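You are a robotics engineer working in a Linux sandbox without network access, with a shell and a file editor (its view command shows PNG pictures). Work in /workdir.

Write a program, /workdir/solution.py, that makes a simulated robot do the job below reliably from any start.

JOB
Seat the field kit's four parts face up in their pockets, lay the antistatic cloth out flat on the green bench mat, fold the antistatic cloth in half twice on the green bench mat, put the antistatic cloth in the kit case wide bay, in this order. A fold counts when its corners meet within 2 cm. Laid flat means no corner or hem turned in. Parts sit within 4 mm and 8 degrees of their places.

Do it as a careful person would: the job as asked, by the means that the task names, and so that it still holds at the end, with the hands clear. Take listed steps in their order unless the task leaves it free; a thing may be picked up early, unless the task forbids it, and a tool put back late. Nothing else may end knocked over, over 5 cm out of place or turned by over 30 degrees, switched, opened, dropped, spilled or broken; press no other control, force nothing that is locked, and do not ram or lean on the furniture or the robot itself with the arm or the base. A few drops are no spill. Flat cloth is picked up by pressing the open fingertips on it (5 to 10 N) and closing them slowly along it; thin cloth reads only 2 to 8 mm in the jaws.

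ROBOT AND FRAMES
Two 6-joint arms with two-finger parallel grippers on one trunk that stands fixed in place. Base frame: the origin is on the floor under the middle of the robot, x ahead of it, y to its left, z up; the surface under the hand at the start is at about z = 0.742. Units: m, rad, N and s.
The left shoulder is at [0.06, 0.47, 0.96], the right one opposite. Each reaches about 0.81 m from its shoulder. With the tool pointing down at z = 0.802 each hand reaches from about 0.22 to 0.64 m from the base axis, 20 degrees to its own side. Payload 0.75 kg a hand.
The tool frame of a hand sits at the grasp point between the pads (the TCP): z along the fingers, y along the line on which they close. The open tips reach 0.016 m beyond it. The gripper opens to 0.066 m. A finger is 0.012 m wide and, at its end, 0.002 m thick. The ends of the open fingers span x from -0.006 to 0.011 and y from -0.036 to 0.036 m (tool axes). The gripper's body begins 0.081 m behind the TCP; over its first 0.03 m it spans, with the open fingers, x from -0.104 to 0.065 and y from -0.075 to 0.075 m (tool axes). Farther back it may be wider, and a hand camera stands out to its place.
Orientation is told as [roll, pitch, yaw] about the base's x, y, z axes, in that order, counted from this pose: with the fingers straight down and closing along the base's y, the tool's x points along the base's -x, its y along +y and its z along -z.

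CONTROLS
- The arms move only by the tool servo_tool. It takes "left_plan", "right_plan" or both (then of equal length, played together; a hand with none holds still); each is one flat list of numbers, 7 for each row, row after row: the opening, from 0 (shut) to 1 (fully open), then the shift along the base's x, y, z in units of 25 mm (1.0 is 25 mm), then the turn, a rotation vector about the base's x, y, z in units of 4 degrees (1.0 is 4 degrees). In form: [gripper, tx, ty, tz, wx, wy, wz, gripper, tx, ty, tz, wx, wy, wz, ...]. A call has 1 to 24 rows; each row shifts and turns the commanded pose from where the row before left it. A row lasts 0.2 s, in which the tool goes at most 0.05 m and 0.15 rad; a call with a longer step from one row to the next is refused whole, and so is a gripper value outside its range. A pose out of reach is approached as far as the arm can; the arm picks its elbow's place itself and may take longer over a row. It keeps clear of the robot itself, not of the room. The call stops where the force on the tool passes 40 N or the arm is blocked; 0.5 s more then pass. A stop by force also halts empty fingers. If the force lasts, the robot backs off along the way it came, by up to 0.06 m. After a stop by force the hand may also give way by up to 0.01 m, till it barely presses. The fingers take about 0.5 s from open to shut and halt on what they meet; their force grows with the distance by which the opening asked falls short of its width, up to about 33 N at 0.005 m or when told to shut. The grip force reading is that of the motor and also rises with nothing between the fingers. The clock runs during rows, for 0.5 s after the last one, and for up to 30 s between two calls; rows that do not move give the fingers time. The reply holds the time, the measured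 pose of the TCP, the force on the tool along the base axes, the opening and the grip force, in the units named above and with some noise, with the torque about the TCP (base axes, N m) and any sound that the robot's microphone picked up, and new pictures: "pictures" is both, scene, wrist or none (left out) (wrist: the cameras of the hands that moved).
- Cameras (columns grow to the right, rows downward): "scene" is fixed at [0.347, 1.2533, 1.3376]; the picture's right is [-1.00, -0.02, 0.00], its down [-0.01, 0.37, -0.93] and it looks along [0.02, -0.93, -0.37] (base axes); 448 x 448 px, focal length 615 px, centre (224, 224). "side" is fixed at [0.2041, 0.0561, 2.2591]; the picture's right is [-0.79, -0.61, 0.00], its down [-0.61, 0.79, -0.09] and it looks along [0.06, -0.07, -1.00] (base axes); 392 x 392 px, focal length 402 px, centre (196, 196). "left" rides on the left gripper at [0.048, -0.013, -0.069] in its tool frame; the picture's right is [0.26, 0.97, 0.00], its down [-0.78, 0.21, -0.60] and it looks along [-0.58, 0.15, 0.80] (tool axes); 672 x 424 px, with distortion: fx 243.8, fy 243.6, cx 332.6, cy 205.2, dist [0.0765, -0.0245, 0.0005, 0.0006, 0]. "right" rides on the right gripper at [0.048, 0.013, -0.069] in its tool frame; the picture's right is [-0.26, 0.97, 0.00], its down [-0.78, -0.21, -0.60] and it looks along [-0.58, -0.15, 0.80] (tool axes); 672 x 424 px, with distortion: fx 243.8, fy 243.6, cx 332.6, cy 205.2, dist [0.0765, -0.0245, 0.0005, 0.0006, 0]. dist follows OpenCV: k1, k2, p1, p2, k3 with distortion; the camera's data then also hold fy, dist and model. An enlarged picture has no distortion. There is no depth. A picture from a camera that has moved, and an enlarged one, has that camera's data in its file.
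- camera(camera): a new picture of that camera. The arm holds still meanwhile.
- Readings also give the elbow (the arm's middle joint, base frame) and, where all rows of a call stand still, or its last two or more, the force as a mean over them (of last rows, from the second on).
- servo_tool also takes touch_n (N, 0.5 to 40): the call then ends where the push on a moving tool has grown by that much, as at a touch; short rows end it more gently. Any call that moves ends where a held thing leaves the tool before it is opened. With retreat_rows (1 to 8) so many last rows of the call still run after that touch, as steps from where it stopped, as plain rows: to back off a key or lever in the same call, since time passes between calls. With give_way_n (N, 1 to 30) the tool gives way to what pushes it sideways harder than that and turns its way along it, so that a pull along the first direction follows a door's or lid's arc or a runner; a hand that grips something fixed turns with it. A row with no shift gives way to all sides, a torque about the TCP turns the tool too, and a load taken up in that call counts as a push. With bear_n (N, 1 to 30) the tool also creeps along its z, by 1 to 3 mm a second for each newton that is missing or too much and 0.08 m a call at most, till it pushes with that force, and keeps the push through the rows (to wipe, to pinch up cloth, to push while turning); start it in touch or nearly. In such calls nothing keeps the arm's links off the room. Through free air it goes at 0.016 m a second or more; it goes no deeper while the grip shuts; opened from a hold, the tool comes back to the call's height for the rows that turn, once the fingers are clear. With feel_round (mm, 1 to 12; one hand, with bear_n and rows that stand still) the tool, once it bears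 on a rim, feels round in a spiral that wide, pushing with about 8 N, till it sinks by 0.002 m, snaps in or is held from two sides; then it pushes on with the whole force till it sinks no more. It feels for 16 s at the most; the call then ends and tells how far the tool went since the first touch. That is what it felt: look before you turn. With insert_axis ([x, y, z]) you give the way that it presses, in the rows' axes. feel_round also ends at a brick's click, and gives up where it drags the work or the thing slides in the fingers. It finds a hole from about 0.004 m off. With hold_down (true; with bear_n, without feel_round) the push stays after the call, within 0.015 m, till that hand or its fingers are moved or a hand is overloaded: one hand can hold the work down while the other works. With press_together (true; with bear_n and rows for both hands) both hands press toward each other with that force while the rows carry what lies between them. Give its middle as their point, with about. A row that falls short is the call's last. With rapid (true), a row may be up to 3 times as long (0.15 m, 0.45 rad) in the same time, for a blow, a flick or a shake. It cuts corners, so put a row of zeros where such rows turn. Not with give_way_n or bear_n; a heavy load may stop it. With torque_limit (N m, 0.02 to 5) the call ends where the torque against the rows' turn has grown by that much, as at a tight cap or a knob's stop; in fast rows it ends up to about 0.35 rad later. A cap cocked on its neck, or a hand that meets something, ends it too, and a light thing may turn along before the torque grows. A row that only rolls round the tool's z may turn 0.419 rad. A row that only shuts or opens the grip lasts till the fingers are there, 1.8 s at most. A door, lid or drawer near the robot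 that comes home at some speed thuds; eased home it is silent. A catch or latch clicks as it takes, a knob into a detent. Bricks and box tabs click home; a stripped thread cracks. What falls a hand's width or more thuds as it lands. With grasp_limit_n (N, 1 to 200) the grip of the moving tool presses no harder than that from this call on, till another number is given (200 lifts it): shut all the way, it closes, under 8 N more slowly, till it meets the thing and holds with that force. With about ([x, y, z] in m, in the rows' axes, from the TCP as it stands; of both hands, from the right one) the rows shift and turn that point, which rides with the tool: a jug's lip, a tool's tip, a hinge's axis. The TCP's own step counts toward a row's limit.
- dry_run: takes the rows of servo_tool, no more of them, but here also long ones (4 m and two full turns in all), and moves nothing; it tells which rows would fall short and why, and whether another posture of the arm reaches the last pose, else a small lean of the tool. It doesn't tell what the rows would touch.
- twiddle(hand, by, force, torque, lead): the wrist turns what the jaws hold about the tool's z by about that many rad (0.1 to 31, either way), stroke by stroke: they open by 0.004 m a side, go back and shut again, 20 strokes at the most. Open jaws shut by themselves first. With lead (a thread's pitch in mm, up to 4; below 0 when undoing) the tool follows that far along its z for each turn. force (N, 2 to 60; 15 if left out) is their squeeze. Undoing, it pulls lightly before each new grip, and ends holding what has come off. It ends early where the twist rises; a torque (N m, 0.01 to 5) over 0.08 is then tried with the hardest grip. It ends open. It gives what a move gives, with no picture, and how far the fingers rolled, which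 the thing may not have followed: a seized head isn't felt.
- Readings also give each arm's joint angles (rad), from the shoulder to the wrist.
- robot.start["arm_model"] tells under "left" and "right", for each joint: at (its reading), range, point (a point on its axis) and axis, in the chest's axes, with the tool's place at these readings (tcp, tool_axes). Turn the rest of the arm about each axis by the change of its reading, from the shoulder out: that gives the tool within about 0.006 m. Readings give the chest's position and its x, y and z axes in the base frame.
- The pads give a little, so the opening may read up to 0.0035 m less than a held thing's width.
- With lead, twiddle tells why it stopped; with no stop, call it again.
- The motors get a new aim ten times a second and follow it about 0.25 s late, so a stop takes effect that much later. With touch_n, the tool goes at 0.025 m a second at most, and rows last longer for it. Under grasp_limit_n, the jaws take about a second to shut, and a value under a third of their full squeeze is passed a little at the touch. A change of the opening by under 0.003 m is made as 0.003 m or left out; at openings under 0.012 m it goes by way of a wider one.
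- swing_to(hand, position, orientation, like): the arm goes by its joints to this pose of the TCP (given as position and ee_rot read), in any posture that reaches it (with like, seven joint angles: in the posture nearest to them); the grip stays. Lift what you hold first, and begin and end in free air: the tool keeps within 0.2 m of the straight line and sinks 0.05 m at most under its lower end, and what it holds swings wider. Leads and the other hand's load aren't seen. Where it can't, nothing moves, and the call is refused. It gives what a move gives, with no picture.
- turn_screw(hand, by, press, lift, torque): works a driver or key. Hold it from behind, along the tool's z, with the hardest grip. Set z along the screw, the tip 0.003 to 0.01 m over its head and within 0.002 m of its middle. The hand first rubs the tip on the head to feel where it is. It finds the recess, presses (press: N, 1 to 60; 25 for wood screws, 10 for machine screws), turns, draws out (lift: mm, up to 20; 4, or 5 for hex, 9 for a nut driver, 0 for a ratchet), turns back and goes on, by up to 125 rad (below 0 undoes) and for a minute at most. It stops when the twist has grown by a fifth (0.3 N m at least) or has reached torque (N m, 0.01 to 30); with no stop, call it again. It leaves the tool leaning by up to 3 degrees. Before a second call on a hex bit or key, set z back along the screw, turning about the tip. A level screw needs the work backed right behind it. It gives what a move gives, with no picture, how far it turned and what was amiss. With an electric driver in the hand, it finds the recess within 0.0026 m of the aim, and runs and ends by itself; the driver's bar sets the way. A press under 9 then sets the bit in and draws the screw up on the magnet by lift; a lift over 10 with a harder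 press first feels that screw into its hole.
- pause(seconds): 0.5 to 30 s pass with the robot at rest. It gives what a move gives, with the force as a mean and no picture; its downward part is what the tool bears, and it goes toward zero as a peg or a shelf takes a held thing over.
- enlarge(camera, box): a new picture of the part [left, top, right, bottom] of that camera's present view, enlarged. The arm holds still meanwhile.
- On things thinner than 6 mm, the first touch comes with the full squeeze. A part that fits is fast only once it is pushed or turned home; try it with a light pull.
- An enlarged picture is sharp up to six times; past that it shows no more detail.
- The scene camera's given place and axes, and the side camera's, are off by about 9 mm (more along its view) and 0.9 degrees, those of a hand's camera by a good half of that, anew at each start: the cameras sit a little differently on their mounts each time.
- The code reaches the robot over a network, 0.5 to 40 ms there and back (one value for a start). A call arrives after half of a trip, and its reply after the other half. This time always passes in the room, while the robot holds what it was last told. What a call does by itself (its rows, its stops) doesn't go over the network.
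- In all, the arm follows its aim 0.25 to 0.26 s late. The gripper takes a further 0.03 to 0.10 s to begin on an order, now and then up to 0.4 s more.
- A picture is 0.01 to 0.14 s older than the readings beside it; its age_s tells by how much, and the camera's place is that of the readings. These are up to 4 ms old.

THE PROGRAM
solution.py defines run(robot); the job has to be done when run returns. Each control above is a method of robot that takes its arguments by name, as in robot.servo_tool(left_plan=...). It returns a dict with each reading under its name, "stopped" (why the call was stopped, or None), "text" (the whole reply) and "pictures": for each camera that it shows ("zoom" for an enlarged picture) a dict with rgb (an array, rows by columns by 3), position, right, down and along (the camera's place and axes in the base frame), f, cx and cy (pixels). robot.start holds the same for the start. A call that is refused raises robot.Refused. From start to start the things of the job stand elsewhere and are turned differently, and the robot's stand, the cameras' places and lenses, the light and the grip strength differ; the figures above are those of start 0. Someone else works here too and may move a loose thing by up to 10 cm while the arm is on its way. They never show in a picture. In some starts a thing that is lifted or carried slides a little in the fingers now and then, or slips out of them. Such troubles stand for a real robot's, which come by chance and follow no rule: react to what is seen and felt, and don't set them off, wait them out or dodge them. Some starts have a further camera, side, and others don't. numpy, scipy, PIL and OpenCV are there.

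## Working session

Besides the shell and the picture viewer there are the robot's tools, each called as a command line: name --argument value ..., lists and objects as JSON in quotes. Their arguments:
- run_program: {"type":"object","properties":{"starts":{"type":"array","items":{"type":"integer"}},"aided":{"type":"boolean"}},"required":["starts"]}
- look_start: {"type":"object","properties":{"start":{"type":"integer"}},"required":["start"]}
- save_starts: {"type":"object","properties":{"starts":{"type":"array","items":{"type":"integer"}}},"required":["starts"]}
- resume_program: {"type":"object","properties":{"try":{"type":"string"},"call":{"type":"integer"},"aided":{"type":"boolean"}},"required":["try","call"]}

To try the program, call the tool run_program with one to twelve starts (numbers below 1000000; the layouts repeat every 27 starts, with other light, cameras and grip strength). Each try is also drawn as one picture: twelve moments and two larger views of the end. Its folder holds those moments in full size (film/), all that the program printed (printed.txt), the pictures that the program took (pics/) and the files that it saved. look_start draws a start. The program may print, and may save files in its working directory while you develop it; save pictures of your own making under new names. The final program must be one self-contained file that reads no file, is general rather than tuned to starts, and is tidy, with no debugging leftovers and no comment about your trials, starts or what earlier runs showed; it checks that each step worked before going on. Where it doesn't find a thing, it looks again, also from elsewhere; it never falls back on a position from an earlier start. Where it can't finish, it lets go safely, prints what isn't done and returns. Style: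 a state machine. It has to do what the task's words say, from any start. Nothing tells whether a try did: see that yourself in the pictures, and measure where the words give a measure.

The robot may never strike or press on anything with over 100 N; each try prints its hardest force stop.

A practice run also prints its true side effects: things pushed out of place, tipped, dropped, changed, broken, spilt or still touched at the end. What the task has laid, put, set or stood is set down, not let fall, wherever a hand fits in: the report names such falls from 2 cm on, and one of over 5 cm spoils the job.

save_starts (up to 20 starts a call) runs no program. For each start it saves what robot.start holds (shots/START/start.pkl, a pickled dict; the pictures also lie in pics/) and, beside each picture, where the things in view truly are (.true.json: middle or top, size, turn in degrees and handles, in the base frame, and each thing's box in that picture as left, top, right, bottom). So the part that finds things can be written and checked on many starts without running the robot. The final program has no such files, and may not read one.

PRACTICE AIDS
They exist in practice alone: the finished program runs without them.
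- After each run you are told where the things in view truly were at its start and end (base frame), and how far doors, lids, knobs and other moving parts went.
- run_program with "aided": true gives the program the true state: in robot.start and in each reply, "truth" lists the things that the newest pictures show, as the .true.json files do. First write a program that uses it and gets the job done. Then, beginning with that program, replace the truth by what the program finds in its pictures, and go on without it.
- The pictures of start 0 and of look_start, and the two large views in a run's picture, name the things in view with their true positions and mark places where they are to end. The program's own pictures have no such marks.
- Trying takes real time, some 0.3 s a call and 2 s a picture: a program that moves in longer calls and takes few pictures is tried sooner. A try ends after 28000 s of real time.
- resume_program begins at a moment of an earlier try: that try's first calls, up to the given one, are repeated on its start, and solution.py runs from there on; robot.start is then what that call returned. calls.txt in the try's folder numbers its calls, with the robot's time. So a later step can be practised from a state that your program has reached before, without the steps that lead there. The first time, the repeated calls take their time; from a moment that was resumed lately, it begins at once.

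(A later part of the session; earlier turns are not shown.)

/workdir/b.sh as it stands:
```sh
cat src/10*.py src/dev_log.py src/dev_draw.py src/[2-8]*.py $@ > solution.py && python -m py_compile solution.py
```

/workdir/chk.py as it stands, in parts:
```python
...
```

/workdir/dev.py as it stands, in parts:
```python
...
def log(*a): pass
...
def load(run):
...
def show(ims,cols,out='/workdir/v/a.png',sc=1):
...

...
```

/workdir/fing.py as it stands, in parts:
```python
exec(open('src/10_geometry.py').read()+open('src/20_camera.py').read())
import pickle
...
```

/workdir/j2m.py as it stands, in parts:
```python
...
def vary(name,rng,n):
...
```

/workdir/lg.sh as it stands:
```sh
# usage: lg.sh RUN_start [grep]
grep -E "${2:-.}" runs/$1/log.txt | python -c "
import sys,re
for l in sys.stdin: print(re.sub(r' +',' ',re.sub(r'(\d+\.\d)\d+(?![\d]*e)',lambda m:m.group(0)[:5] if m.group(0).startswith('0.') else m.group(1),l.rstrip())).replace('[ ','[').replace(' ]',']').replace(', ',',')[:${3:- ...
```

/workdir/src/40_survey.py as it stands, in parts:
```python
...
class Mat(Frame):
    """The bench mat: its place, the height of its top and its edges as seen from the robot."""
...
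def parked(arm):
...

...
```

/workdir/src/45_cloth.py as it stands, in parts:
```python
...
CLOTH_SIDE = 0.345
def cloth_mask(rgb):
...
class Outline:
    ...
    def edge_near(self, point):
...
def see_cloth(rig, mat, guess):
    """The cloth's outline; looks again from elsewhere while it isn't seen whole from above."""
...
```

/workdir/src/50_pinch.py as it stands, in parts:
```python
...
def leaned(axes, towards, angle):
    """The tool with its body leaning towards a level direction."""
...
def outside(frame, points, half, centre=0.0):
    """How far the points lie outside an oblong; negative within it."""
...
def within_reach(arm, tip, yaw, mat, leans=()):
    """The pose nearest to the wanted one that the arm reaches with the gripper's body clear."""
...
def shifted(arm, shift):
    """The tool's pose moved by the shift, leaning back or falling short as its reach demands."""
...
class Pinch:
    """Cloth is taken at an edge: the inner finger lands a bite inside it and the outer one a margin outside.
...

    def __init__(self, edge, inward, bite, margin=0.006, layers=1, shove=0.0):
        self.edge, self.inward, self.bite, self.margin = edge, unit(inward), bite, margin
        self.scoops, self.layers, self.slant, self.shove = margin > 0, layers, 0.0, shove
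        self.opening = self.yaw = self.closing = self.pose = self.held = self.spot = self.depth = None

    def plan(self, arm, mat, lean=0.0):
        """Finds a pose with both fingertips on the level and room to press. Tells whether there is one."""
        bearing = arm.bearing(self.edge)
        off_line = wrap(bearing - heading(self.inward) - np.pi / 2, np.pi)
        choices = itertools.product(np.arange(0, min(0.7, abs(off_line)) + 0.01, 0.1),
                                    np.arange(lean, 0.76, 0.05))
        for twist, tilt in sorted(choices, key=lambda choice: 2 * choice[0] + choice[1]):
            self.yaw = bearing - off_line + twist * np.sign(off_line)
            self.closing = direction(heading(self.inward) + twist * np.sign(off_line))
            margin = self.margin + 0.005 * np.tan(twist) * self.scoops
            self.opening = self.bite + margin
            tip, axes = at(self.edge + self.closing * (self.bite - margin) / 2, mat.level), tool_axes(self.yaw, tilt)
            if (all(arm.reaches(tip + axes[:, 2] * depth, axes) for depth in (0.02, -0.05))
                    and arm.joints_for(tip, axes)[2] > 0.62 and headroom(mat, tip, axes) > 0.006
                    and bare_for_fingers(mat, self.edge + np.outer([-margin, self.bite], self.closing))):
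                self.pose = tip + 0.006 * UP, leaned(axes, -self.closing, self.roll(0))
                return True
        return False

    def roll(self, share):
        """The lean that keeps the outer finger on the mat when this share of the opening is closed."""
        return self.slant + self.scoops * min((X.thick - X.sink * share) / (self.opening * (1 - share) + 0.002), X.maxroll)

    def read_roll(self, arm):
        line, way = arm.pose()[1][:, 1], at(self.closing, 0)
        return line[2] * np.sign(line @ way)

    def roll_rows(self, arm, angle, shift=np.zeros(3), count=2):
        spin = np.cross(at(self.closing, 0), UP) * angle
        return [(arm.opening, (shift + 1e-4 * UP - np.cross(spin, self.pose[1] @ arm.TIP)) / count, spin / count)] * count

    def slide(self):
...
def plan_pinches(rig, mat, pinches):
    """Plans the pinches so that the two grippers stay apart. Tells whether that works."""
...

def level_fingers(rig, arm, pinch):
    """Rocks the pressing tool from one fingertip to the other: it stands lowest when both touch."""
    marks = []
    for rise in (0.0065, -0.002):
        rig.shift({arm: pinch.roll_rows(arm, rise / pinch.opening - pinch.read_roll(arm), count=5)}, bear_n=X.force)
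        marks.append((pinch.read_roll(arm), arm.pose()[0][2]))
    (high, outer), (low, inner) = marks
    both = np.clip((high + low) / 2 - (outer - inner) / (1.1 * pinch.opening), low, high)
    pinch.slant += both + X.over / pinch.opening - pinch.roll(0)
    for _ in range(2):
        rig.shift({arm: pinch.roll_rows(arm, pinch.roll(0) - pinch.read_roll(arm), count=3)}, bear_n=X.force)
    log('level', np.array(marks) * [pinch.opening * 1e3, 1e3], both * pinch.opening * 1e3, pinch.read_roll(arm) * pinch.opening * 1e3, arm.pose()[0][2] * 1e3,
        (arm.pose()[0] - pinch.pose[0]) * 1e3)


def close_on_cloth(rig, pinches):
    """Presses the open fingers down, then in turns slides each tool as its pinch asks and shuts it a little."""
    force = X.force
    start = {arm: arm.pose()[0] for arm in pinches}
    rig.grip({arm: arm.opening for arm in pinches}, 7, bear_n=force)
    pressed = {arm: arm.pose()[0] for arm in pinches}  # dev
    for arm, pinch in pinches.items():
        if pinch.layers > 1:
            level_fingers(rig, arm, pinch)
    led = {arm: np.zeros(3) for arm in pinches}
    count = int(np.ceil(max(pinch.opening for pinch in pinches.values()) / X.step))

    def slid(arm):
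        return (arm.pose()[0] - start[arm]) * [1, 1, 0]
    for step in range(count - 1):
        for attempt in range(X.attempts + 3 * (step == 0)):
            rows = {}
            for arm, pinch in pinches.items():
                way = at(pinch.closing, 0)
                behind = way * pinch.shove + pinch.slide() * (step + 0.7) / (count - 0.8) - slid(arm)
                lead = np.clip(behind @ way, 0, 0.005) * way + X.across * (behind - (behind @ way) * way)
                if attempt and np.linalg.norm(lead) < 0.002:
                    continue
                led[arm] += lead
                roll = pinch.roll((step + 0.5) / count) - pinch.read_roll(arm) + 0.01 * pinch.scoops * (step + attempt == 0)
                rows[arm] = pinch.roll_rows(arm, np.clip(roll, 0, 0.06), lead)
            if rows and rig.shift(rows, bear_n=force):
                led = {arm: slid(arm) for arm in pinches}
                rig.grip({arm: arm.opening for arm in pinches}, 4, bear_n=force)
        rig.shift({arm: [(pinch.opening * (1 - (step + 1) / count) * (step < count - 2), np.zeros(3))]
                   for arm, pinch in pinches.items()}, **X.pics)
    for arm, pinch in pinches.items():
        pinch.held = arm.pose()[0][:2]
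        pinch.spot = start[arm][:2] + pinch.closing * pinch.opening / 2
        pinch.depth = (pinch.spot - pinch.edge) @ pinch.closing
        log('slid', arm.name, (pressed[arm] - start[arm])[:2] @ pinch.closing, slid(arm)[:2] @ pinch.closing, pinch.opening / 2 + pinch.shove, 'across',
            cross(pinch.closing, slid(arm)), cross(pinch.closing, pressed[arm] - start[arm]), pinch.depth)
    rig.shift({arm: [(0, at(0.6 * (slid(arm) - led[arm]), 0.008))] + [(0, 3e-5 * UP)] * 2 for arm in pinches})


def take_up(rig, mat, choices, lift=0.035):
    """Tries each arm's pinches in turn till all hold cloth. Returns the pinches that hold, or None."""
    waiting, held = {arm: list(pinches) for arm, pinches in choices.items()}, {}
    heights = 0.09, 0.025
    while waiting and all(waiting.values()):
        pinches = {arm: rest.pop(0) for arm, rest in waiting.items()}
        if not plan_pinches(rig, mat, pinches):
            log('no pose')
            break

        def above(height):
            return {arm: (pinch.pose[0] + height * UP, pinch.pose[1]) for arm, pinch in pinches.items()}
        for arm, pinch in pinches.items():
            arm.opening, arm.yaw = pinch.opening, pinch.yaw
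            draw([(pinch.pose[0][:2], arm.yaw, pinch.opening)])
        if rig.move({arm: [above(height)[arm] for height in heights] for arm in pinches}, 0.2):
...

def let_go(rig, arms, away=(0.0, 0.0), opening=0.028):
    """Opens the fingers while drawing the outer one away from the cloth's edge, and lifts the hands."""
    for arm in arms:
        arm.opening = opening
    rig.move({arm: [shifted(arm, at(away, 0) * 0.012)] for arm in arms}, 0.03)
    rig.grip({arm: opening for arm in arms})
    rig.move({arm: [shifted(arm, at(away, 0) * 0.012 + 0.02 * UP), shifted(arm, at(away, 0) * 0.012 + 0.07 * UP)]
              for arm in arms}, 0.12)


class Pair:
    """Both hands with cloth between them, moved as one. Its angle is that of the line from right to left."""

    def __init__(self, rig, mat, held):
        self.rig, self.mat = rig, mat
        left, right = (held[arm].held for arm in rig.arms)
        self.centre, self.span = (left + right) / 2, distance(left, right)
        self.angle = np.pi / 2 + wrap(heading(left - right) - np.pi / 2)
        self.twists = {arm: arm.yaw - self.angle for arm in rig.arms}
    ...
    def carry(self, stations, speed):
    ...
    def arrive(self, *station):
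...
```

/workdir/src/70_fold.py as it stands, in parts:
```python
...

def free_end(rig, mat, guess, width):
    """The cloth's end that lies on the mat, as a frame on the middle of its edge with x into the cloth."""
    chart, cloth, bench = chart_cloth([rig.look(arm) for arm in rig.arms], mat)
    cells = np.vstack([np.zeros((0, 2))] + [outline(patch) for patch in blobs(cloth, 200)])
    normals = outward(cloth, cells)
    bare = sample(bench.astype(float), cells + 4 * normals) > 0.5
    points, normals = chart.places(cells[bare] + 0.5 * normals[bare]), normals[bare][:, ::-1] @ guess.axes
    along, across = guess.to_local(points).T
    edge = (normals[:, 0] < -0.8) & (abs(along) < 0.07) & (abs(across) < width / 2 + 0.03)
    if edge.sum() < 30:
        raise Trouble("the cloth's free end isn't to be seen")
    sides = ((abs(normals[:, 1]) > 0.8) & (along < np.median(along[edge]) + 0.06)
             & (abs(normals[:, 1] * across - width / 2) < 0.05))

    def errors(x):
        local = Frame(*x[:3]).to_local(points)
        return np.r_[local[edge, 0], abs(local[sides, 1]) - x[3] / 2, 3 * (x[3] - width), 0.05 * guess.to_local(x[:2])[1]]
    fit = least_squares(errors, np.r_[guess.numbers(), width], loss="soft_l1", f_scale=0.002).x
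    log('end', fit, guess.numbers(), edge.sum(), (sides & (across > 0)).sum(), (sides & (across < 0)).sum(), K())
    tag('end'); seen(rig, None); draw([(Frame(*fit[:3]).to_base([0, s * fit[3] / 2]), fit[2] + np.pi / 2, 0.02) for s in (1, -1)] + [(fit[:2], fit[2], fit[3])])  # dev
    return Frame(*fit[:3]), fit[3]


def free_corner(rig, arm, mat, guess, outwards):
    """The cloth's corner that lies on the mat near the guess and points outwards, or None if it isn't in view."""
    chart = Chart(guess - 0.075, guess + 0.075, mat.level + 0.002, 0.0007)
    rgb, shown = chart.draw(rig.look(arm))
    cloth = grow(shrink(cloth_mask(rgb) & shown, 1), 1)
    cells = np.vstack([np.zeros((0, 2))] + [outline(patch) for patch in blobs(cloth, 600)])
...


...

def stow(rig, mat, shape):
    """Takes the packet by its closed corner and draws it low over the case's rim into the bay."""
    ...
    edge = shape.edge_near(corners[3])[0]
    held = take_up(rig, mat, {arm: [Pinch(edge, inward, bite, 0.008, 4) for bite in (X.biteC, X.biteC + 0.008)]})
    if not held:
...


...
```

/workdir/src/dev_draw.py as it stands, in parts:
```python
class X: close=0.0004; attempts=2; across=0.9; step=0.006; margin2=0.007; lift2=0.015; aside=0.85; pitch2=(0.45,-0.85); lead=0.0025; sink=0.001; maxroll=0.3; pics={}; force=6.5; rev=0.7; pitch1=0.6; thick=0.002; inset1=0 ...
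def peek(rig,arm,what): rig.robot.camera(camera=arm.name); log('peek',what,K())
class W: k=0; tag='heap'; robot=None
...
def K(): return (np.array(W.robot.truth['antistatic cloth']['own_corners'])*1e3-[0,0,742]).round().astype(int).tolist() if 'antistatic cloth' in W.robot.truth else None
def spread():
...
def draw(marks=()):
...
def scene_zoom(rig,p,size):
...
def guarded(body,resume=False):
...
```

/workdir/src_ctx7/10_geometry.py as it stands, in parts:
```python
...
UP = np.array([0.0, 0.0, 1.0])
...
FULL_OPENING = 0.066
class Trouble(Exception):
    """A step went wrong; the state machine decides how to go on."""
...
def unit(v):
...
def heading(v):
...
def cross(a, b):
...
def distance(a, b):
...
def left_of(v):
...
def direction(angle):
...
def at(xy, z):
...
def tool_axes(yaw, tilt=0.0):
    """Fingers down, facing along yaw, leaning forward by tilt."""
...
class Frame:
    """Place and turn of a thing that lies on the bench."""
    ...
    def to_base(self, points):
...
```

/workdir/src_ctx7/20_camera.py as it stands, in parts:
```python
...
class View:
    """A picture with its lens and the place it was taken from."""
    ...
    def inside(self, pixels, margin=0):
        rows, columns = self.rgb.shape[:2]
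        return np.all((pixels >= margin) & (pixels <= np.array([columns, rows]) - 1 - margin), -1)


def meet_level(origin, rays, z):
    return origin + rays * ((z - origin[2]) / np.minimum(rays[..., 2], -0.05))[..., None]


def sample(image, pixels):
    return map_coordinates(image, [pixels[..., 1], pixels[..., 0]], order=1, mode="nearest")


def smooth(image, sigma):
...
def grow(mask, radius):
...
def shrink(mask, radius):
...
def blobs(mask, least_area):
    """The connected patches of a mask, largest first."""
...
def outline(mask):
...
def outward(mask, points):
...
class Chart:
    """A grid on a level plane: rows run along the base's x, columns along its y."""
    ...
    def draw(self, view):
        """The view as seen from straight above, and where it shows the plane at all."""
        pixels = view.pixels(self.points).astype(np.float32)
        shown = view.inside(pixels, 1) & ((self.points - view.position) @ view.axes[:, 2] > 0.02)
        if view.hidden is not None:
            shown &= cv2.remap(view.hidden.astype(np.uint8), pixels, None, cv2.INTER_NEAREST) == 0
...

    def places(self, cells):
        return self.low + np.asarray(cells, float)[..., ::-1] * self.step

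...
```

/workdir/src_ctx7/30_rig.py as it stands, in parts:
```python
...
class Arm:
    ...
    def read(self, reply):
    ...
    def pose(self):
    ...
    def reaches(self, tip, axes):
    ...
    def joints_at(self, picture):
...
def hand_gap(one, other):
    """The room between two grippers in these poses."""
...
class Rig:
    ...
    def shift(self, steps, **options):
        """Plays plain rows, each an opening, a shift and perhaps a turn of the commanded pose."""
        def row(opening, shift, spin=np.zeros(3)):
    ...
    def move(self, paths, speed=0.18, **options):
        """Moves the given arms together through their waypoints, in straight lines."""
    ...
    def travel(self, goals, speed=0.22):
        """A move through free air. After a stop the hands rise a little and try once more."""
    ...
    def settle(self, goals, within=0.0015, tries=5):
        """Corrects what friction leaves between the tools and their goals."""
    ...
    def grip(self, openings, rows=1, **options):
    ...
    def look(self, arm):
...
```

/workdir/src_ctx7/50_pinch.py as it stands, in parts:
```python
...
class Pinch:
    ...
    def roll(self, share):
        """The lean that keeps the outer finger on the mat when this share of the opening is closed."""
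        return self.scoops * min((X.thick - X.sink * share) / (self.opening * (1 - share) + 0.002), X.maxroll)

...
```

View /workdir/v/a.png

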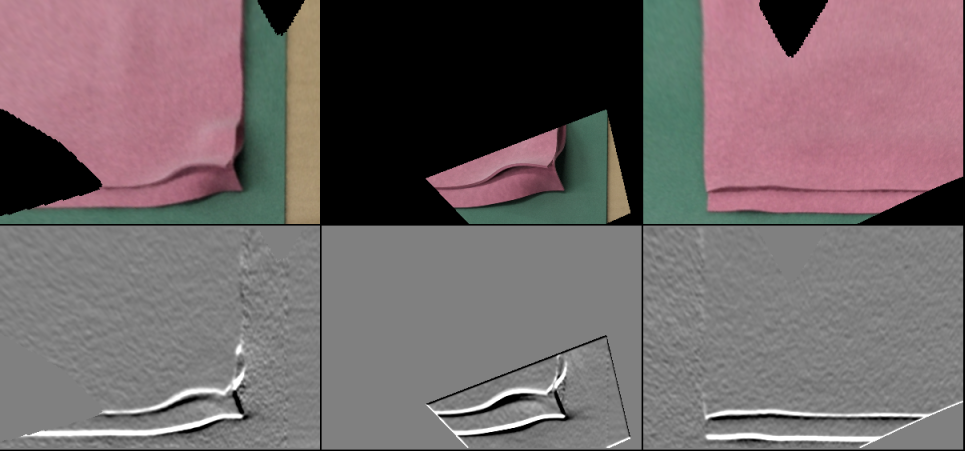

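```bash
cd /workdir; python - <<'E'
from dev import *
ims=[]
for run,ok in (('053_start4',0),('051_start1',0),('051_start4',0),('051_start8',0),('051_start17',1),('051_start2',1),('051_start6',1),('053_start12',1)):
    L,rig,V,ex=load(run)
    i=[int(l.split()[0]) for l in open(f'runs/{run}/log.txt') if 'R pinched' in l][0]
    ims.append(cv2.resize(V[i].rgb[0:260,150:560],(246,156),interpolation=cv2.INTER_AREA))
show(ims,4)
E
```

```text
(no output)
```

View /workdir/v/a.png

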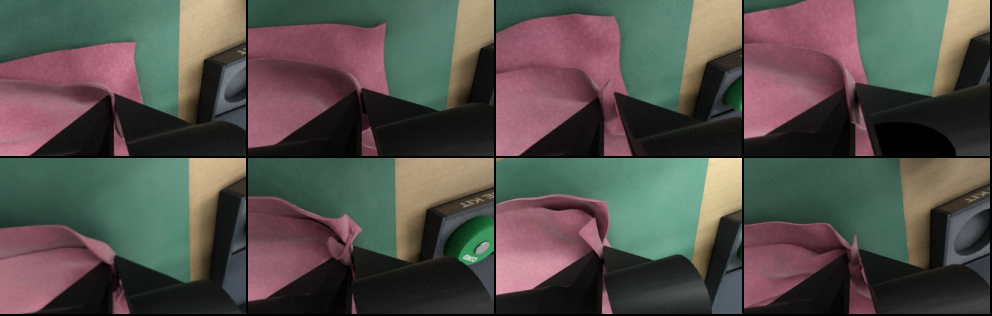

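```bash
cd /workdir; rm -rf src_ctx8; cp -r src src_ctx8
python - <<'E'
import re
p='src/20_camera.py'; s=open(p).read()
s=s.replace('''        return np.all((pixels >= margin) & (pixels <= np.array([columns, rows]) - 1 - margin), -1)
''','''        return np.all((pixels >= margin) & (pixels <= np.array([columns, rows]) - 1 - margin), -1)

    def colours(self, points):
        """The colours at a grid of points, and which of the points the picture shows at all."""
        pixels = self.pixels(points).astype(np.float32)
        shown = self.inside(pixels, 1) & ((points - self.position) @ self.axes[:, 2] > 0.02)
        if self.hidden is not None:
            shown &= cv2.remap(self.hidden.astype(np.uint8), pixels, None, cv2.INTER_NEAREST) == 0
        return cv2.remap(self.rgb, pixels, None, cv2.INTER_LINEAR), shown
''')
a=s.index('        """The view as seen from straight above, and'); b=s.index('    def places(')
s=s[:a]+'''        """The view as seen from straight above, and where it shows the plane at all."""
        return view.colours(self.points)

'''+s[b:]
open(p,'w').write(s)

p='src/50_pinch.py'; s=open(p).read()
a=s.index('def level_fingers'); b=s.index('def take_up')
s=s[:a]+'''def close_on_cloth(rig, pinches):
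    """Presses the open fingers down, then in turns slides each tool as its pinch asks and shuts it a little."""
    force = X.force
    start = {arm: arm.pose()[0] for arm in pinches}
    rig.grip({arm: arm.opening for arm in pinches}, 7, bear_n=force)
    pressed = {arm: arm.pose()[0] for arm in pinches}  # dev
    led = {arm: np.zeros(3) for arm in pinches}
    count = int(np.ceil(max(pinch.opening for pinch in pinches.values()) / X.step))
    track = {arm: [] for arm in pinches}  # dev

    def slid(arm):
        return (arm.pose()[0] - start[arm]) * [1, 1, 0]
    for step in range(count - 1):
        for attempt in range(X.attempts):
            rows = {}
            for arm, pinch in pinches.items():
                way = at(pinch.closing, 0)
                behind = way * pinch.shove + pinch.slide() * (step + 1) / (count - 0.5) - slid(arm)
                lead = np.clip(behind @ way, 0, 0.006) * way + X.across * (behind - (behind @ way) * way)
                if attempt and np.linalg.norm(lead) < 0.002:
                    continue
                lead += way * X.lead * pinch.scoops * (step == 0)
                led[arm] += lead
                roll = pinch.roll((step + 0.5) / count) - pinch.roll(max(step - 0.5, 0) / count)
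                rows[arm] = pinch.roll_rows(arm, roll * (not attempt), lead)
            if rows and rig.shift(rows, bear_n=force):
                led = {arm: slid(arm) for arm in pinches}
                rig.grip({arm: arm.opening for arm in pinches}, 4, bear_n=force)
        rig.shift({arm: [(pinch.opening * (1 - (step + 1) / count) * (step < count - 2), np.zeros(3))]
                   for arm, pinch in pinches.items()}, **X.pics)
        for arm in pinches: track[arm].append(int(round(slid(arm)[:2] @ pinches[arm].closing * 1e3)))  # dev
    for arm, pinch in pinches.items():
        pinch.held = arm.pose()[0][:2]
        pinch.spot = start[arm][:2] + pinch.closing * pinch.opening / 2
        pinch.depth = (pinch.spot - pinch.edge) @ pinch.closing
        log('slid', arm.name, (pressed[arm] - start[arm])[:2] @ pinch.closing, slid(arm)[:2] @ pinch.closing, pinch.opening / 2 + pinch.shove, 'across', cross(pinch.closing, slid(arm)), X.force, X.thick, pinch.depth, track[arm])
    rig.shift({arm: [(0, at(0.6 * (slid(arm) - led[arm]), 0.008))] + [(0, 3e-5 * UP)] * 2 for arm in pinches})


'''+s[b:]
s=s.replace("def __init__(self, edge, inward, bite, margin=0.006, layers=1, shove=0.0):","def __init__(self, edge, inward, bite, margin=0.006, shove=0.0):")
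s=s.replace("self.scoops, self.layers, self.slant, self.shove = margin > 0, layers, 0.0, shove","self.scoops, self.shove = margin > 0, shove")
s=s.replace("return self.slant + self.scoops * min(","return self.scoops * min(")
a=s.index('    def read_roll'); b=s.index('    def roll_rows'); s=s[:a]+s[b:]
s=s.replace("self.opening = self.yaw = self.closing =","self.opening = self.yaw = self.tilt = self.closing =")
s=s.replace("                self.pose = tip + 0.006 * UP, leaned(axes, -self.closing, self.roll(0))","                self.pose, self.tilt = (tip + 0.006 * UP, leaned(axes, -self.closing, self.roll(0))), tilt")
s=s.replace("        if not plan_pinches(rig, mat, pinches):\n            log('no pose')","        if X.vary: X.force, X.thick = X.vary()  # dev\n        if not plan_pinches(rig, mat, pinches):\n            log('no pose')")
a=s.index('def let_go'); b=s.index('class Pair')
s=s[:a]+'''def let_go(rig, arms, away=(0.0, 0.0), opening=0.028, clear=0.012):
    """Opens the fingers while drawing them away from the cloth's edge, and lifts the hands once they are clear of it."""
    for arm in arms:
        arm.opening = opening
    rig.move({arm: [shifted(arm, at(away, 0) * 0.012)] for arm in arms}, 0.03)
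    rig.grip({arm: opening for arm in arms})
    rig.move({arm: [shifted(arm, at(away, 0) * clear + height * UP) for height in (0.02, 0.07)] for arm in arms}, 0.12)


'''+s[b:]
open(p,'w').write(s)

p='src/70_fold.py'; s=open(p).read()
a=s.index('def free_end'); b=s.index('def free_corner'); s=s[:a]+s[b:]
a=s.index('def free_corner'); b=s.index('def stow')
s=s[:a]+'''def free_corner(view, mat, guess, outwards):
    """The cloth's corner that lies on the mat near the guess and points outwards, or None if it isn't in view."""
    chart = Chart(guess - 0.075, guess + 0.075, mat.level + 0.002, 0.0007)
    rgb, shown = chart.draw(view)
    cloth = grow(shrink(cloth_mask(rgb) & shown, 1), 1)
    cells = np.vstack([np.zeros((0, 2))] + [outline(patch) for patch in blobs(cloth, 600)])
    points = chart.places(cells)
    tip = np.argmax(points @ outwards) if len(cells) else None
    cv2.imwrite('c%d.png' % len(W.robot.log), (rgb * shown[..., None])[::-1, ::-1, ::-1])  # dev
    if tip is None or not shrink(np.pad(shown, 1), 5)[1:-1, 1:-1][tuple(cells[tip, ::-1].astype(int))]:
        return None
    return points[tip]


def layer_edges(view, mat, start, along, inward):
    """How far inward of a line the cloth's outline and its top layer's edge run.

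    Seen aslant from outside, the top layer begins with a sharp rise in brightness. Where an edge arches
    up it seems farther in, so its outermost stretches count.
    """
    depths = np.arange(-0.03, 0.06, 0.0005)
    places = start + np.arange(0, 0.07, 0.001)[:, None, None] * along + depths[:, None] * inward
    rgb, shown = view.colours(np.dstack([places, np.full(places.shape[:2], mat.level + 0.003)]))
    cloth = shrink(cloth_mask(rgb) & shown, 1)
    bright = np.log(smooth(rgb[..., 0], 1.0) + 5)
    rise = (np.roll(bright, -2, 1) - np.roll(bright, 2, 1)) * (np.cumsum(cloth, 1) > 5) * shrink(shown, 4)
    rise[:, -2:] = 0
    rims, rows = cloth.argmax(1), np.arange(len(cloth))
    usable = cloth.any(1) & shown[rows, np.maximum(rims - 6, 0)] & shown[rows, np.minimum(rims + 40, len(depths) - 1)]
    if usable.sum() < 20:
        raise Trouble("the cloth's edge isn't in view")
    edges = np.where(rise.max(1) > X.band, rise.argmax(1), rims)
    return [np.percentile(depths[found[usable]], 30) for found in (rims, edges)]


def corner_layers(rig, arm, mat, corner, ways):
    """Looks at a corner from outside. Tells how far inside it the outline and the top layer lie, along both ways in."""
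    axes = tool_axes(heading(ways.sum(0)), 0.4)
    eye = at(corner + 0.01 * ways.sum(0), mat.level) - 0.2 * axes @ unit([-0.18, 0, 1])
    arm.opening = FULL_OPENING
    rig.travel({arm: (eye + axes @ (arm.TIP - arm.mount[0]), axes)})
    view = rig.look(arm)
    first = layer_edges(view, mat, corner + 0.025 * ways[1], ways[1], ways[0])
    second = layer_edges(view, mat, corner + (max(first[1], 0) + 0.015) * ways[0], ways[0], ways[1])
    log('layers', arm.name, np.array([first, second]).T.ravel() * 1e3, corner, ways[0], K())
    return np.array([first, second]).T


def rub(rig, arm, mat, spot, shift):
    """Presses the fingertips lightly on the top layer and slides it by the shift."""
    tip, axes = within_reach(arm, at(spot, mat.level + 0.014), arm.yaw, mat)
    arm.opening = 0.014
    rig.move({arm: [(tip + 0.03 * UP, axes), (tip, axes)]}, 0.12)
    rig.settle({arm: (tip, axes)}, 0.002, 2)
    rig.grip({arm: arm.opening}, 6, bear_n=X.rub)
    start, led = arm.pose()[0], np.zeros(3)
    for _ in range(12):
        behind = at(shift - (arm.pose()[0] - start)[:2], 0)
        if behind[:2] @ unit(shift) < 0.0015:
            break
        lead = behind * min(0.8, 0.006 / np.linalg.norm(behind))
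        led += lead
        rig.shift({arm: [(arm.opening, lead / 2)] * 2}, bear_n=X.rub)
    slid = (arm.pose()[0] - start) * [1, 1, 0]
    rig.shift({arm: [(arm.opening, 0.7 * (slid - led) + 0.004 * UP)] + [(arm.opening, 0.012 * UP)] * 3})
    log('rub', arm.name, shift * 1e3, slid * 1e3, led * 1e3, (start - tip) * 1e3)


def even_out(rig, mat, corners):
    """Draws the strip's top layer out till its corners lie on the lower ones. Tells whether they do."""
    along = unit(corners[rig.left] - corners[rig.right])
    good = 0
    for arm in (rig.left, rig.right) * 5:
        ways = np.array([-left_of(along), -arm.side * along])
        rim, top = corner_layers(rig, arm, mat, corners[arm], ways)
        short = np.where(top - rim > 0.003, top - rim, np.minimum(rim + 0.003, 0)) - [0.001, X.shy * (arm is rig.left)]
        short[1] = max(short[1], 0)
        good = good + 1 if abs(short).max() < X.even else 0
        if good == 2:
            return True
        if not good:
            arm.yaw = heading(ways.sum(0))
            rub(rig, arm, mat, corners[arm] + (np.maximum(top, rim) + 0.028) @ ways, -short @ ways)
    return False


def fold_once(rig, mat, shape):
    """Hangs the cloth from its near hem, lays the free half down and brings the hem back onto its end.

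    Returns where the free half's corners lie.
    """
    left, right = rig.arms
    corners = dict(zip(rig.arms, shape.corners()))
    along = unit(corners[left] - corners[right])
    held = take_up(rig, mat, {
        arm: [Pinch(shape.edge_near(corners[arm] - arm.side * X.inset1 * along)[0], -left_of(along), bite)
              for bite in (0.022, 0.028, 0.034)] for arm in rig.arms})
    if not held:
        raise Trouble("the hem can't be taken up")
    pair = Pair(rig, mat, held)
    insets = {arm: arm.side * (corners[arm] - held[arm].spot) @ along for arm in rig.arms}
    pair.span = span = distance(held[left].spot, held[right].spot) + X.stretch
    depth = CLOTH_SIDE - np.mean([pinch.depth for pinch in held.values()])
    place = Frame(mat.near + 0.025, np.clip(-0.14, mat.right + 0.195, mat.left - 0.195), 0)
    body = pair.centre - 0.08 * left_of(along)

    def station(forward, height, pitch=0.0, aside=0.0):
        return place.to_base([forward, aside]), height, np.pi / 2, (pitch, pitch)
    pair.carry([((pair.centre + body) / 2, 0.12, pair.angle), (body, 0.25, pair.angle), (body, depth + 0.03, pair.angle),
                station(-0.035, depth + 0.03)], 0.14)
    rig.grip({left: 0, right: 0}, 3)
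    pair.carry([station(-0.035, depth + 0.005), station(0.055, depth - 0.03), station(0.195, 0.21, 0.35), station(0.265, 0.11, X.rev)], 0.1)
    ends, found = {arm: place.to_base([0, arm.side * CLOTH_SIDE / 2]) for arm in rig.arms}, {}
    pair.carry([station(0.17, 0.15, 0.3)], 0.1)
    for arm, aside in itertools.product(rig.arms, (0.03, 0.06)):
        if found.get(arm) is None:
            pair.carry([station(0.08, 0.135, 0.1, arm.side * aside)], 0.1)
            found[arm] = free_corner(rig.look(arm), mat, ends[arm], np.array([-1, arm.side]))
    log('ends', found[left], found[right], K())
    if found[left] is None or found[right] is None:
        raise Trouble("the cloth's free corners aren't to be seen")
    along = unit(found[left] - found[right])
    inward = -left_of(along)
    goals = {arm: found[arm] + (held[arm].depth + X.out1) * inward - arm.side * insets[arm] * along for arm in rig.arms}
    goal, angle = (goals[left] + goals[right]) / 2, heading(along)
    pair.span, pitch = np.clip(distance(goals[left], goals[right]), span - 0.006, span), (X.pitch1, X.pitch1)
    pair.carry([(goal + 0.045 * inward, 0.1, angle, (0.3, 0.3)), (goal + 0.015 * inward, 0.04, angle, pitch)], 0.08)
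    pair.arrive(goal, 0.014, angle, pitch)
    peek(rig, right, 'placed1')  # dev
    let_go(rig, rig.arms, -inward)
    return found


def take_both_layers(rig, mat, corner, ways):
    """Scoops up the strip's end beside its open corner, and looks that no layer stays behind on the mat."""
    arm = rig.right
    for more in (0, 0.005):
        arm.opening = FULL_OPENING
        rig.travel({arm: within_reach(arm, at(corner + 0.012 * ways.sum(0), mat.level + 0.07), heading(ways[0]), mat)})
        seen_corner = free_corner(rig.look(arm), mat, corner, -ways.sum(0))
        log('corner', corner, seen_corner, K())
        corner = corner if seen_corner is None or distance(seen_corner, corner) > 0.02 else seen_corner
        held = take_up(rig, mat, {arm: [Pinch(corner + X.inset2 * ways[0], ways[1], X.bite2 + more, X.margin2, X.shove)]}, X.lift3)
        if held:
            behind = corner + np.mgrid[0.003:0.014:0.001, 0.003:0.016:0.001].T @ ways
            rgb, shown = rig.look(arm).colours(np.dstack([behind, np.full(behind.shape[:2], mat.level + 0.002)]))
            log('behind', (cloth_mask(rgb) & shown).sum(), shown.sum(), K())
            if (cloth_mask(rgb) & shown).sum() < 0.5 * shown.sum():
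                return held[arm], corner
            let_go(rig, [arm], -ways[1])
    raise Trouble("both layers can't be taken up")


def fold_again(rig, mat, shape):
    """Takes the strip's left end, tows the other end within reach of both hands and turns the first over onto it.

    Returns where the lowest layer's corner lies, and the ways into the packet from there.
    """
    left, right = rig.arms
    near_left, near_right, far_right, far_left = shape.corners()
    inward = unit(near_right - near_left)
    along = left_of(inward)
    edge = shape.edge_near(far_left - 0.02 * along)[0]
    held = take_up(rig, mat, {left: [Pinch(edge, inward, X.biteM + more, X.margin2) for more in (0, 0.006, 0.012)]}, X.lift2)
    if not held:
        raise Trouble("the strip's end can't be taken up")
    rig.move({left: [(at(held[left].held, mat.level + X.lift2), leaned(tool_axes(left.yaw), -inward, X.aside))]}, 0.06)
    held[right], near_left = take_both_layers(rig, mat, near_left, np.array([along, inward]))
    pair = Pair(rig, mat, held)
    inset, depth = (held[right].spot - near_left) @ along, CLOTH_SIDE - held[right].depth
    pair.span, splay = (held[left].spot - held[right].spot) @ along, (0.0, held[right].tilt)
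    tow = max(0.0, min(mat.left - 0.185, X.endy) - near_right[1])
    corner, pitch = near_right - tow * inward, np.array(X.pitch2)

    def station(forward, height, pitch=(0.55, -0.4)):
        return corner - forward * inward + (inset + pair.span / 2) * along, height, heading(along), pitch, splay
    pair.carry([(pair.centre, 0.06, pair.angle, (0.7, -0.2), splay),
                station(depth - 0.6 * tow - 0.03, 0.13), station(depth - 0.05, 0.13), station(0.22, 0.14), station(0.1, 0.125)], 0.08)
    found = free_corner(rig.look(right), mat, corner, inward - along)
    log('end', corner, found, K())
    if found is None:
        raise Trouble("the strip's free corner isn't to be seen")
    inward = unit(found - (corner - (CLOTH_SIDE + 0.1) * inward))
    corner, along, short = found, left_of(inward), held[right].depth + X.out2
    pair.carry([station(short + 0.055, 0.1, pitch), station(short + X.backM, X.highM, pitch)], 0.08)
    peek(rig, right, 'M down'); scene_zoom(rig, at(corner + 0.07 * (along - inward), mat.level + 0.03), 0.26)  # dev
    rig.grip({left: 0.05})
    rig.move({left: [shifted(left, 0.05 * UP), shifted(left, at(-0.12 * inward, 0.14))]})
    axes = leaned(leaned(tool_axes(heading(along) + pair.twists[right]), -along, splay[1]), inward, -pitch[1])
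    goal = at(corner - short * inward + inset * along, mat.level + X.highK), axes
    rig.move({right: [(goal[0] + at(-0.004 * inward, 0.015), axes), goal]}, 0.06)
    rig.settle({right: goal}, 0.0015, 4)
    peek(rig, right, 'placed'); scene_zoom(rig, at(corner + 0.07 * (along - inward), mat.level + 0.03), 0.26)  # dev
    let_go(rig, [right], inward, 0.022, 0.05)
    return corner, np.array([along, -inward])


'''+s[b:]
s=s.replace("Pinch(edge, inward, bite, 0.008, 4)","Pinch(edge, inward, bite, 0.008)")
open(p,'w').write(s)

p='src/dev_draw.py'; s=open(p).read()
s=re.sub(r'class X:.*\n',"class X: close=0.0004; attempts=2; across=0.9; step=0.006; margin2=0.007; lift2=0.015; lift3=0.025; aside=0.85; pitch2=(0.45,-0.85); lead=0.0025; sink=0.001; maxroll=0.3; pics={}; force=5; rev=0.7; pitch1=0.6; thick=0.002; inset1=0.025; out1=0.0; inset2=0.022; bite2=0.028; biteM=0.022; out2=0.0; biteC=0.036; high=0.1; way=1.0; stretch=0.002; shove=0.002; vary=None; band=0.11; rub=3; shy=0.004; even=0.005; endy=-0.1; backM=0.025; highM=0.06; highK=0.018\n",s)
open(p,'w').write(s)
E
cat > l1m.py <<'E'
def body(rig,mat):
    L,R=rig.arms
    sh=see_cloth(rig,mat,mat.centre+[-0.1,0]); nl,nr,fr,fl=sh.corners()
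    ok=even_out(rig,mat,{L:nl,R:nr}); log('even',ok,K()); W.hist.append(ok)
    sh=see_cloth(rig,mat,sh.centre); W.hist.append(K())
    c,ways=fold_again(rig,mat,sh)
    rig.travel({L:parked(L)}); corner_layers(rig,R,mat,c,ways); scene_zoom(rig,at(c+0.07*ways.sum(0),mat.level+0.03),0.26); W.hist+=[K(),spread()[-1]]
run=guarded(body,True)
E
sh b.sh res.py l1m.py && python chk.py
```

```text
unused: ['PRESS_ON_CLOTH', 'run']
X missing set()
```

resume_program --try "030_start4" --call 178 --aided true

```text
start 4: the program ran to its end; ended at 423 s after 200 calls; force stops 0; side effects: none; picture: runs/054_start4/film.png
truly, at the start (base frame, m): strap tester middle [0.316, 0.225, 0.757], turned 111.0 degrees; earthing block middle [0.443, 0.462, 0.759], turned -124.0 degrees; fuse pack middle [0.331, 0.481, 0.757], turned 179.0 degrees; cord reel middle [0.303, 0.305, 0.756], turned 123.0 degrees; antistatic cloth middle [0.511, -0.452, 0.757], its own corners [[0.38, -0.437, 0.741], [0.513, -0.388, 0.741], [0.569, -0.545, 0.741], [0.492, -0.563, 0.741]], 27% lying open; green bench mat top [0.5, -0.09, 0.742], turned -90.0 degrees; kit case wide bay top [0.565, 0.272, 0.744], turned -90.0 degrees; kit case middle [0.528, 0.272, 0.753], turned -180.0 degrees
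truly, at the end (base frame, m): strap tester middle [0.316, 0.225, 0.757], turned 111.0 degrees; earthing block middle [0.443, 0.462, 0.759], turned -124.0 degrees; fuse pack middle [0.331, 0.481, 0.757], turned 179.0 degrees; cord reel middle [0.303, 0.305, 0.756], turned 123.0 degrees; antistatic cloth middle [0.353, -0.028, 0.749], its own corners [[0.259, -0.081, 0.758], [0.303, -0.049, 0.745], [0.265, -0.101, 0.743], [0.267, -0.11, 0.743]], 26% lying open; green bench mat top [0.5, -0.09, 0.742], turned -90.0 degrees; kit case wide bay top [0.564, 0.274, 0.744], turned -91.0 degrees; red tape gun middle [0.484, 0.595, 0.769], turned 8.0 degrees
[ WARN:0@136.656] global loadsave.cpp:1063 imwrite_ Unsupported depth image for selected encoder is fallbacked to CV_8U.
423.1 False [[287, 60, 1], [287, 59, 3], [297, -283, 4], [290, -283, 1]] [[259, -81, 16], [303, -49, 3], [265, -101, 1], [267, -110, 1]] 71
```

```bash
cd /workdir; sh lg.sh 054_start4 "layers|rub|even|slid|corner|behind| end |peek| P " 200 | sed 's/\[0\.[0-9]* -*0\.[0-9]*\] \[0\.9[0-9]* -*0\.[0-9]*\]//'; cat > pk.py <<'E'
from dev import *
import sys
ims=[]
R=lambda im: cv2.resize(np.float32(im),(330,210),interpolation=cv2.INTER_AREA)
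for run in sys.argv[1:]:
    L,rig,V,ex=load(run)
    z=[i for i,(n,kw,r) in enumerate(L) if n=='enlarge' and kw['camera']=='scene'][:3]
    ims+=[R(L[i][2]['pictures']['zoom']['rgb'][60:-100]) for i in z]
show(ims,3)
E
python pk.py 054_start4
```

```text
13 t216 layers left [-1. -1.5 13.5 -1.5] [0.288 0.056] [1. 0.008] [[287,60,1],[298,59,3],[304,-280,18],[300,-284,2]]
24 t229 rub left [-13.4 -0.110] [-12.0 1.2 -0.] [-34.5 -0.541 0.] [-0.418 1.1 -11.9]
27 t232 layers right [0. -0.5 10. -0.5] [0.291 -0.281] [1. 0.008] [[287,60,1],[287,59,3],[303,-281,20],[300,-284,3]]
34 t240 rub right [-8.9 -0.073] [-8.0 0.612 -0.] [-12.8 -2.5 0.] [1.0 0.816 -6.1]
37 t242 layers left [-1. -2.5 4. -2.5] [0.288 0.056] [1. 0.008] [[287,60,1],[287,59,3],[297,-283,4],[290,-283,1]]
40 t244 layers right [-0.5 -1. 8.5 -1.] [0.291 -0.281] [1. 0.008] [[287,60,1],[287,59,3],[297,-283,4],[290,-283,1]]
47 t253 rub right [-7.9 -0.065] [-7.0 -0.353 -0.] [-9.3 0.277 0.] [0.808 0.956 -4.6]
50 t254 layers left [-1. -2. 4. -2.] [0.288 0.056] [1. 0.008] [[287,60,1],[287,59,3],[297,-283,4],[290,-283,1]]
53 t256 layers right [-0.5 -1. 8.5 -1.] [0.291 -0.281] [1. 0.008] [[287,60,1],[287,59,3],[297,-283,4],[290,-283,1]]
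60 t265 rub right [-7.9 -0.065] [-6.8 -0.571 -0.] [-8.5 0.054 0.] [1.4 0.832 -2.3]
63 t266 layers left [-1. -2.1 3.5 -2.1] [0.288 0.056] [1. 0.008] [[287,60,1],[287,59,3],[297,-283,4],[290,-283,1]]
66 t269 layers right [-0.5 -1. 8.5 -1.] [0.291 -0.281] [1. 0.008] [[287,60,1],[287,59,3],[297,-283,4],[290,-283,1]]
73 t277 rub right [-7.9 -0.065] [-7.6 -0.551 -0.] [-11.5 -1.4 0.] [2.6 2.4 0.869]
76 t278 layers left [-1. -2. 4. -2.] [0.288 0.056] [1. 0.008] [[287,60,1],[287,59,3],[297,-283,4],[290,-283,1]]
79 t280 layers right [-0.5 -1. 8.5 -1.] [0.291 -0.281] [1. 0.008] [[287,60,1],[287,59,3],[297,-283,4],[290,-283,1]]
86 t289 rub right [-7.9 -0.065] [-7.0 -0.002 -0.] [-8.5 0.331 0.] [3.2 2.0 -1.4]
86 t289 even False [[287,60,1],[287,59,3],[297,-283,4],[290,-283,1]]
111 t319 slid left -0.000 0.016 0.014 across 0.002 5 0.002 0.023 [5,7,17,16]
113 t321 P left scoop 0.022 tilt 0.06 0.002 OK
117 t326 corner [0.287 0.058] [0.299 0.063] [[297,64,1],[308,65,2],[298,-280,4],[290,-283,1]]
139 t354 slid right -0.004 0.019 0.019 across -0.004 5 0.002 0.026 [7,10,13,15,19]
141 t356 P right scoop 0.028 tilt 0.26 0.001 OK
143 t357 behind 143 143 [[296,63,1],[295,25,5],[288,-276,2],[290,-284,1]]
149 t362 corner [0.299 0.063] [0.297 0.062] [[296,63,1],[298,35,7],[288,-276,2],[290,-284,1]]
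175 t396 slid right -0.003 0.019 0.022 across -0.003 5 0.002 0.036 [6,11,13,17,18,19]
177 t398 P right scoop 0.033 tilt 0.21 0.002 OK
179 t398 behind 0 143 [[297,24,16],[295,20,16],[288,-276,2],[290,-284,1]]
183 t406 end [0.289 -0.1] [0.270 -0.107] [[291,-6,139],[307,-24,66],[265,-101,2],[267,-110,0]]
185 t408 peek M down [[273,-54,79],[306,-50,3],[265,-101,2],[267,-110,0]]
191 t413 peek placed [[272,-80,26],[303,-49,3],[265,-101,3],[267,-110,0]]
199 t423 layers right [-5.5 -4. -5.5 7.]  [[259,-81,16],[303,-49,3],[265,-101,1],[267,-110,1]]
```

View /workdir/v/a.png

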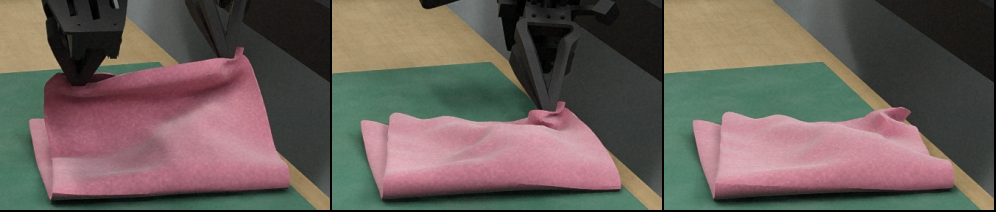

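```bash
cd /workdir; python - <<'E'
from dev import *
ims=[]
for run in ('053_start4','053_start11','053_start12','053_start17'):
    L,rig,V,extra=load(run); a=rig.right; row=[]; out=[]; p0=None
    for i,(n,kw,r) in enumerate(L):
        if n=='servo_tool' and 'right' in r['pictures']:
            p=r['pictures']['right']; a.read(r); v=View(p,*a.eye(a.joints_at(p))); t,ax=a.pose(); q=v.pixels(t).astype(int)
            p0=t if p0 is None else p0
            out.append('%.0f/z%.1f/r%.1f/F%.0f'%((t-p0)[1]*-1e3,t[2]*1e3-742,ax[2,1]*-1e3*a.gap,r['right_force'][2]))
            row.append(cv2.resize(v.rgb[max(q[1]-100,0):q[1]+50,q[0]-90:q[0]+90]*1.3,None,fx=0.9,fy=0.9,interpolation=cv2.INTER_CUBIC))
    print(run,*out[:6]); ims+=(row+row[-1:]*6)[:6]
show(ims,6)
E
```

```text
053_start4 -0/z3.1/r1.8/F2 -2/z2.9/r1.2/F7 1/z3.1/r1.1/F9 11/z3.3/r1.4/F3 9/z3.3/r0.8/F3 12/z3.1/r0.5/F8
053_start11 -0/z-0.0/r1.8/F12 6/z-0.1/r1.8/F14 5/z-0.2/r1.4/F9 6/z-0.1/r1.0/F2 7/z0.1/r0.9/F8 11/z0.1/r0.5/F10
053_start12 -0/z1.8/r1.9/F2 -2/z1.6/r1.1/F8 5/z1.5/r1.3/F11 12/z1.8/r1.3/F1 11/z2.0/r1.0/F5 13/z1.8/r1.0/F9
053_start17 -0/z4.1/r1.7/F13 3/z3.8/r1.6/F12 5/z4.0/r1.3/F9 7/z3.8/r1.1/F10 11/z3.9/r0.9/F10 7/z4.3/r0.3/F13
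```

View /workdir/v/a.png

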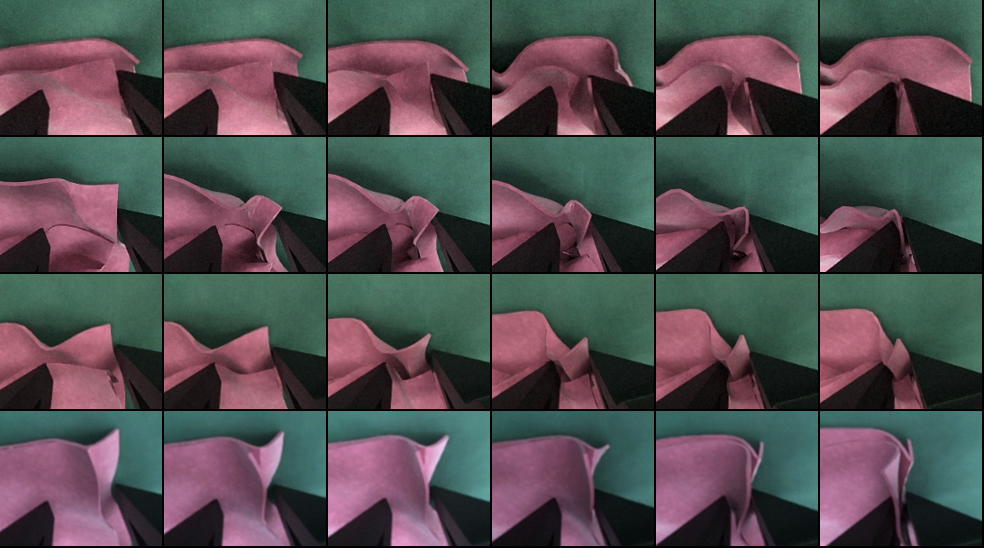

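```bash
cd /workdir; head -3 runs/054_start4/calls.txt | cut -c1-200; python - <<'E'
from dev import *
L,rig,V,ex=load('053_start4'); mat=Mat(*ex['mat']); mat.case=Frame(*mat.to_base([0.028,0.362]),mat.yaw)
l,r=rig.arms
M=np.array([0.447,0.035,0.757]); K=np.array([0.305,0.047,0.742])
for head in (-0.785,-1.0,-1.57):
  P=Pinch(np.array([0.298,0.055]),direction(head),0.03,0.008); print(head,P.plan(r,mat),round(P.yaw,2),round(P.tilt,2),P.closing)
  for aside in (0,0.4,0.85):
    print('  aside',aside,[round(hand_gap((M,leaned(tool_axes(0),[0,1],aside)),(K,tool_axes(head+np.pi/2,t)))*1e3) for t in (0.1,0.2,0.3,0.4,0.5,0.6)],'flipped',[round(hand_gap((M,leaned(tool_axes(0),[0,1],aside)),(K,tool_axes(head+1.5*np.pi,-t)))*1e3) for t in (0.1,0.3,0.5)],'L flipped',[round(hand_gap((M,leaned(tool_axes(np.pi),[0,1],aside)),(K,tool_axes(head+np.pi/2,t)))*1e3) for t in (0.1,0.3,0.5)])
print([ (y,[round(t,2) for t in np.arange(0,0.9,0.05) if l.reaches(np.array([0.44,y,0.8]),leaned(tool_axes(0),[0,1],t))][:1]) for y in (0.0,-0.04,-0.08,-0.12)])
E
```

```text
1 0.8 s servo_tool
2 0.8 s camera
3 1.6 s servo_tool
-0.785 True 0.79 0.0 [ 0.7074 -0.7068]
  aside 0 [15, 17, 21, 27, 34, 42] flipped [18, 38, 50] L flipped [-15, -20, -12]
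  aside 0.4 [-3, 6, 15, 26, 37, 48] flipped [20, 36, 54] L flipped [-51, -32, -7]
  aside 0.85 [10, 22, 35, 47, 60, 72] flipped [31, 51, 71] L flipped [-24, 3, 30]
-1.0 True 0.57 0.0 [ 0.5403 -0.8415]
  aside 0 [2, 7, 15, 23, 33, 43] flipped [24, 35, 51] L flipped [-27, -28, -13]
  aside 0.4 [-13, -1, 11, 24, 36, 49] flipped [16, 34, 54] L flipped [-62, -35, -7]
  aside 0.85 [7, 21, 34, 47, 59, 72] flipped [30, 51, 71] L flipped [-19, 5, 30]
-1.57 True 0.0 0.0 [ 0.0008 -1.    ]
  aside 0 [-24, -10, 4, 17, 31, 44] flipped [12, 31, 52] L flipped [-61, -43, -16]
  aside 0.4 [-15, -2, 10, 23, 36, 49] flipped [15, 34, 54] L flipped [-41, -28, -6]
  aside 0.85 [18, 30, 40, 50, 61, 71] flipped [37, 53, 71] L flipped [9, 18, 32]
[(0.0, [np.float64(0.15)]), (-0.04, [np.float64(0.35)]), (-0.08, [np.float64(0.55)]), (-0.12, [np.float64(0.75)])]
```

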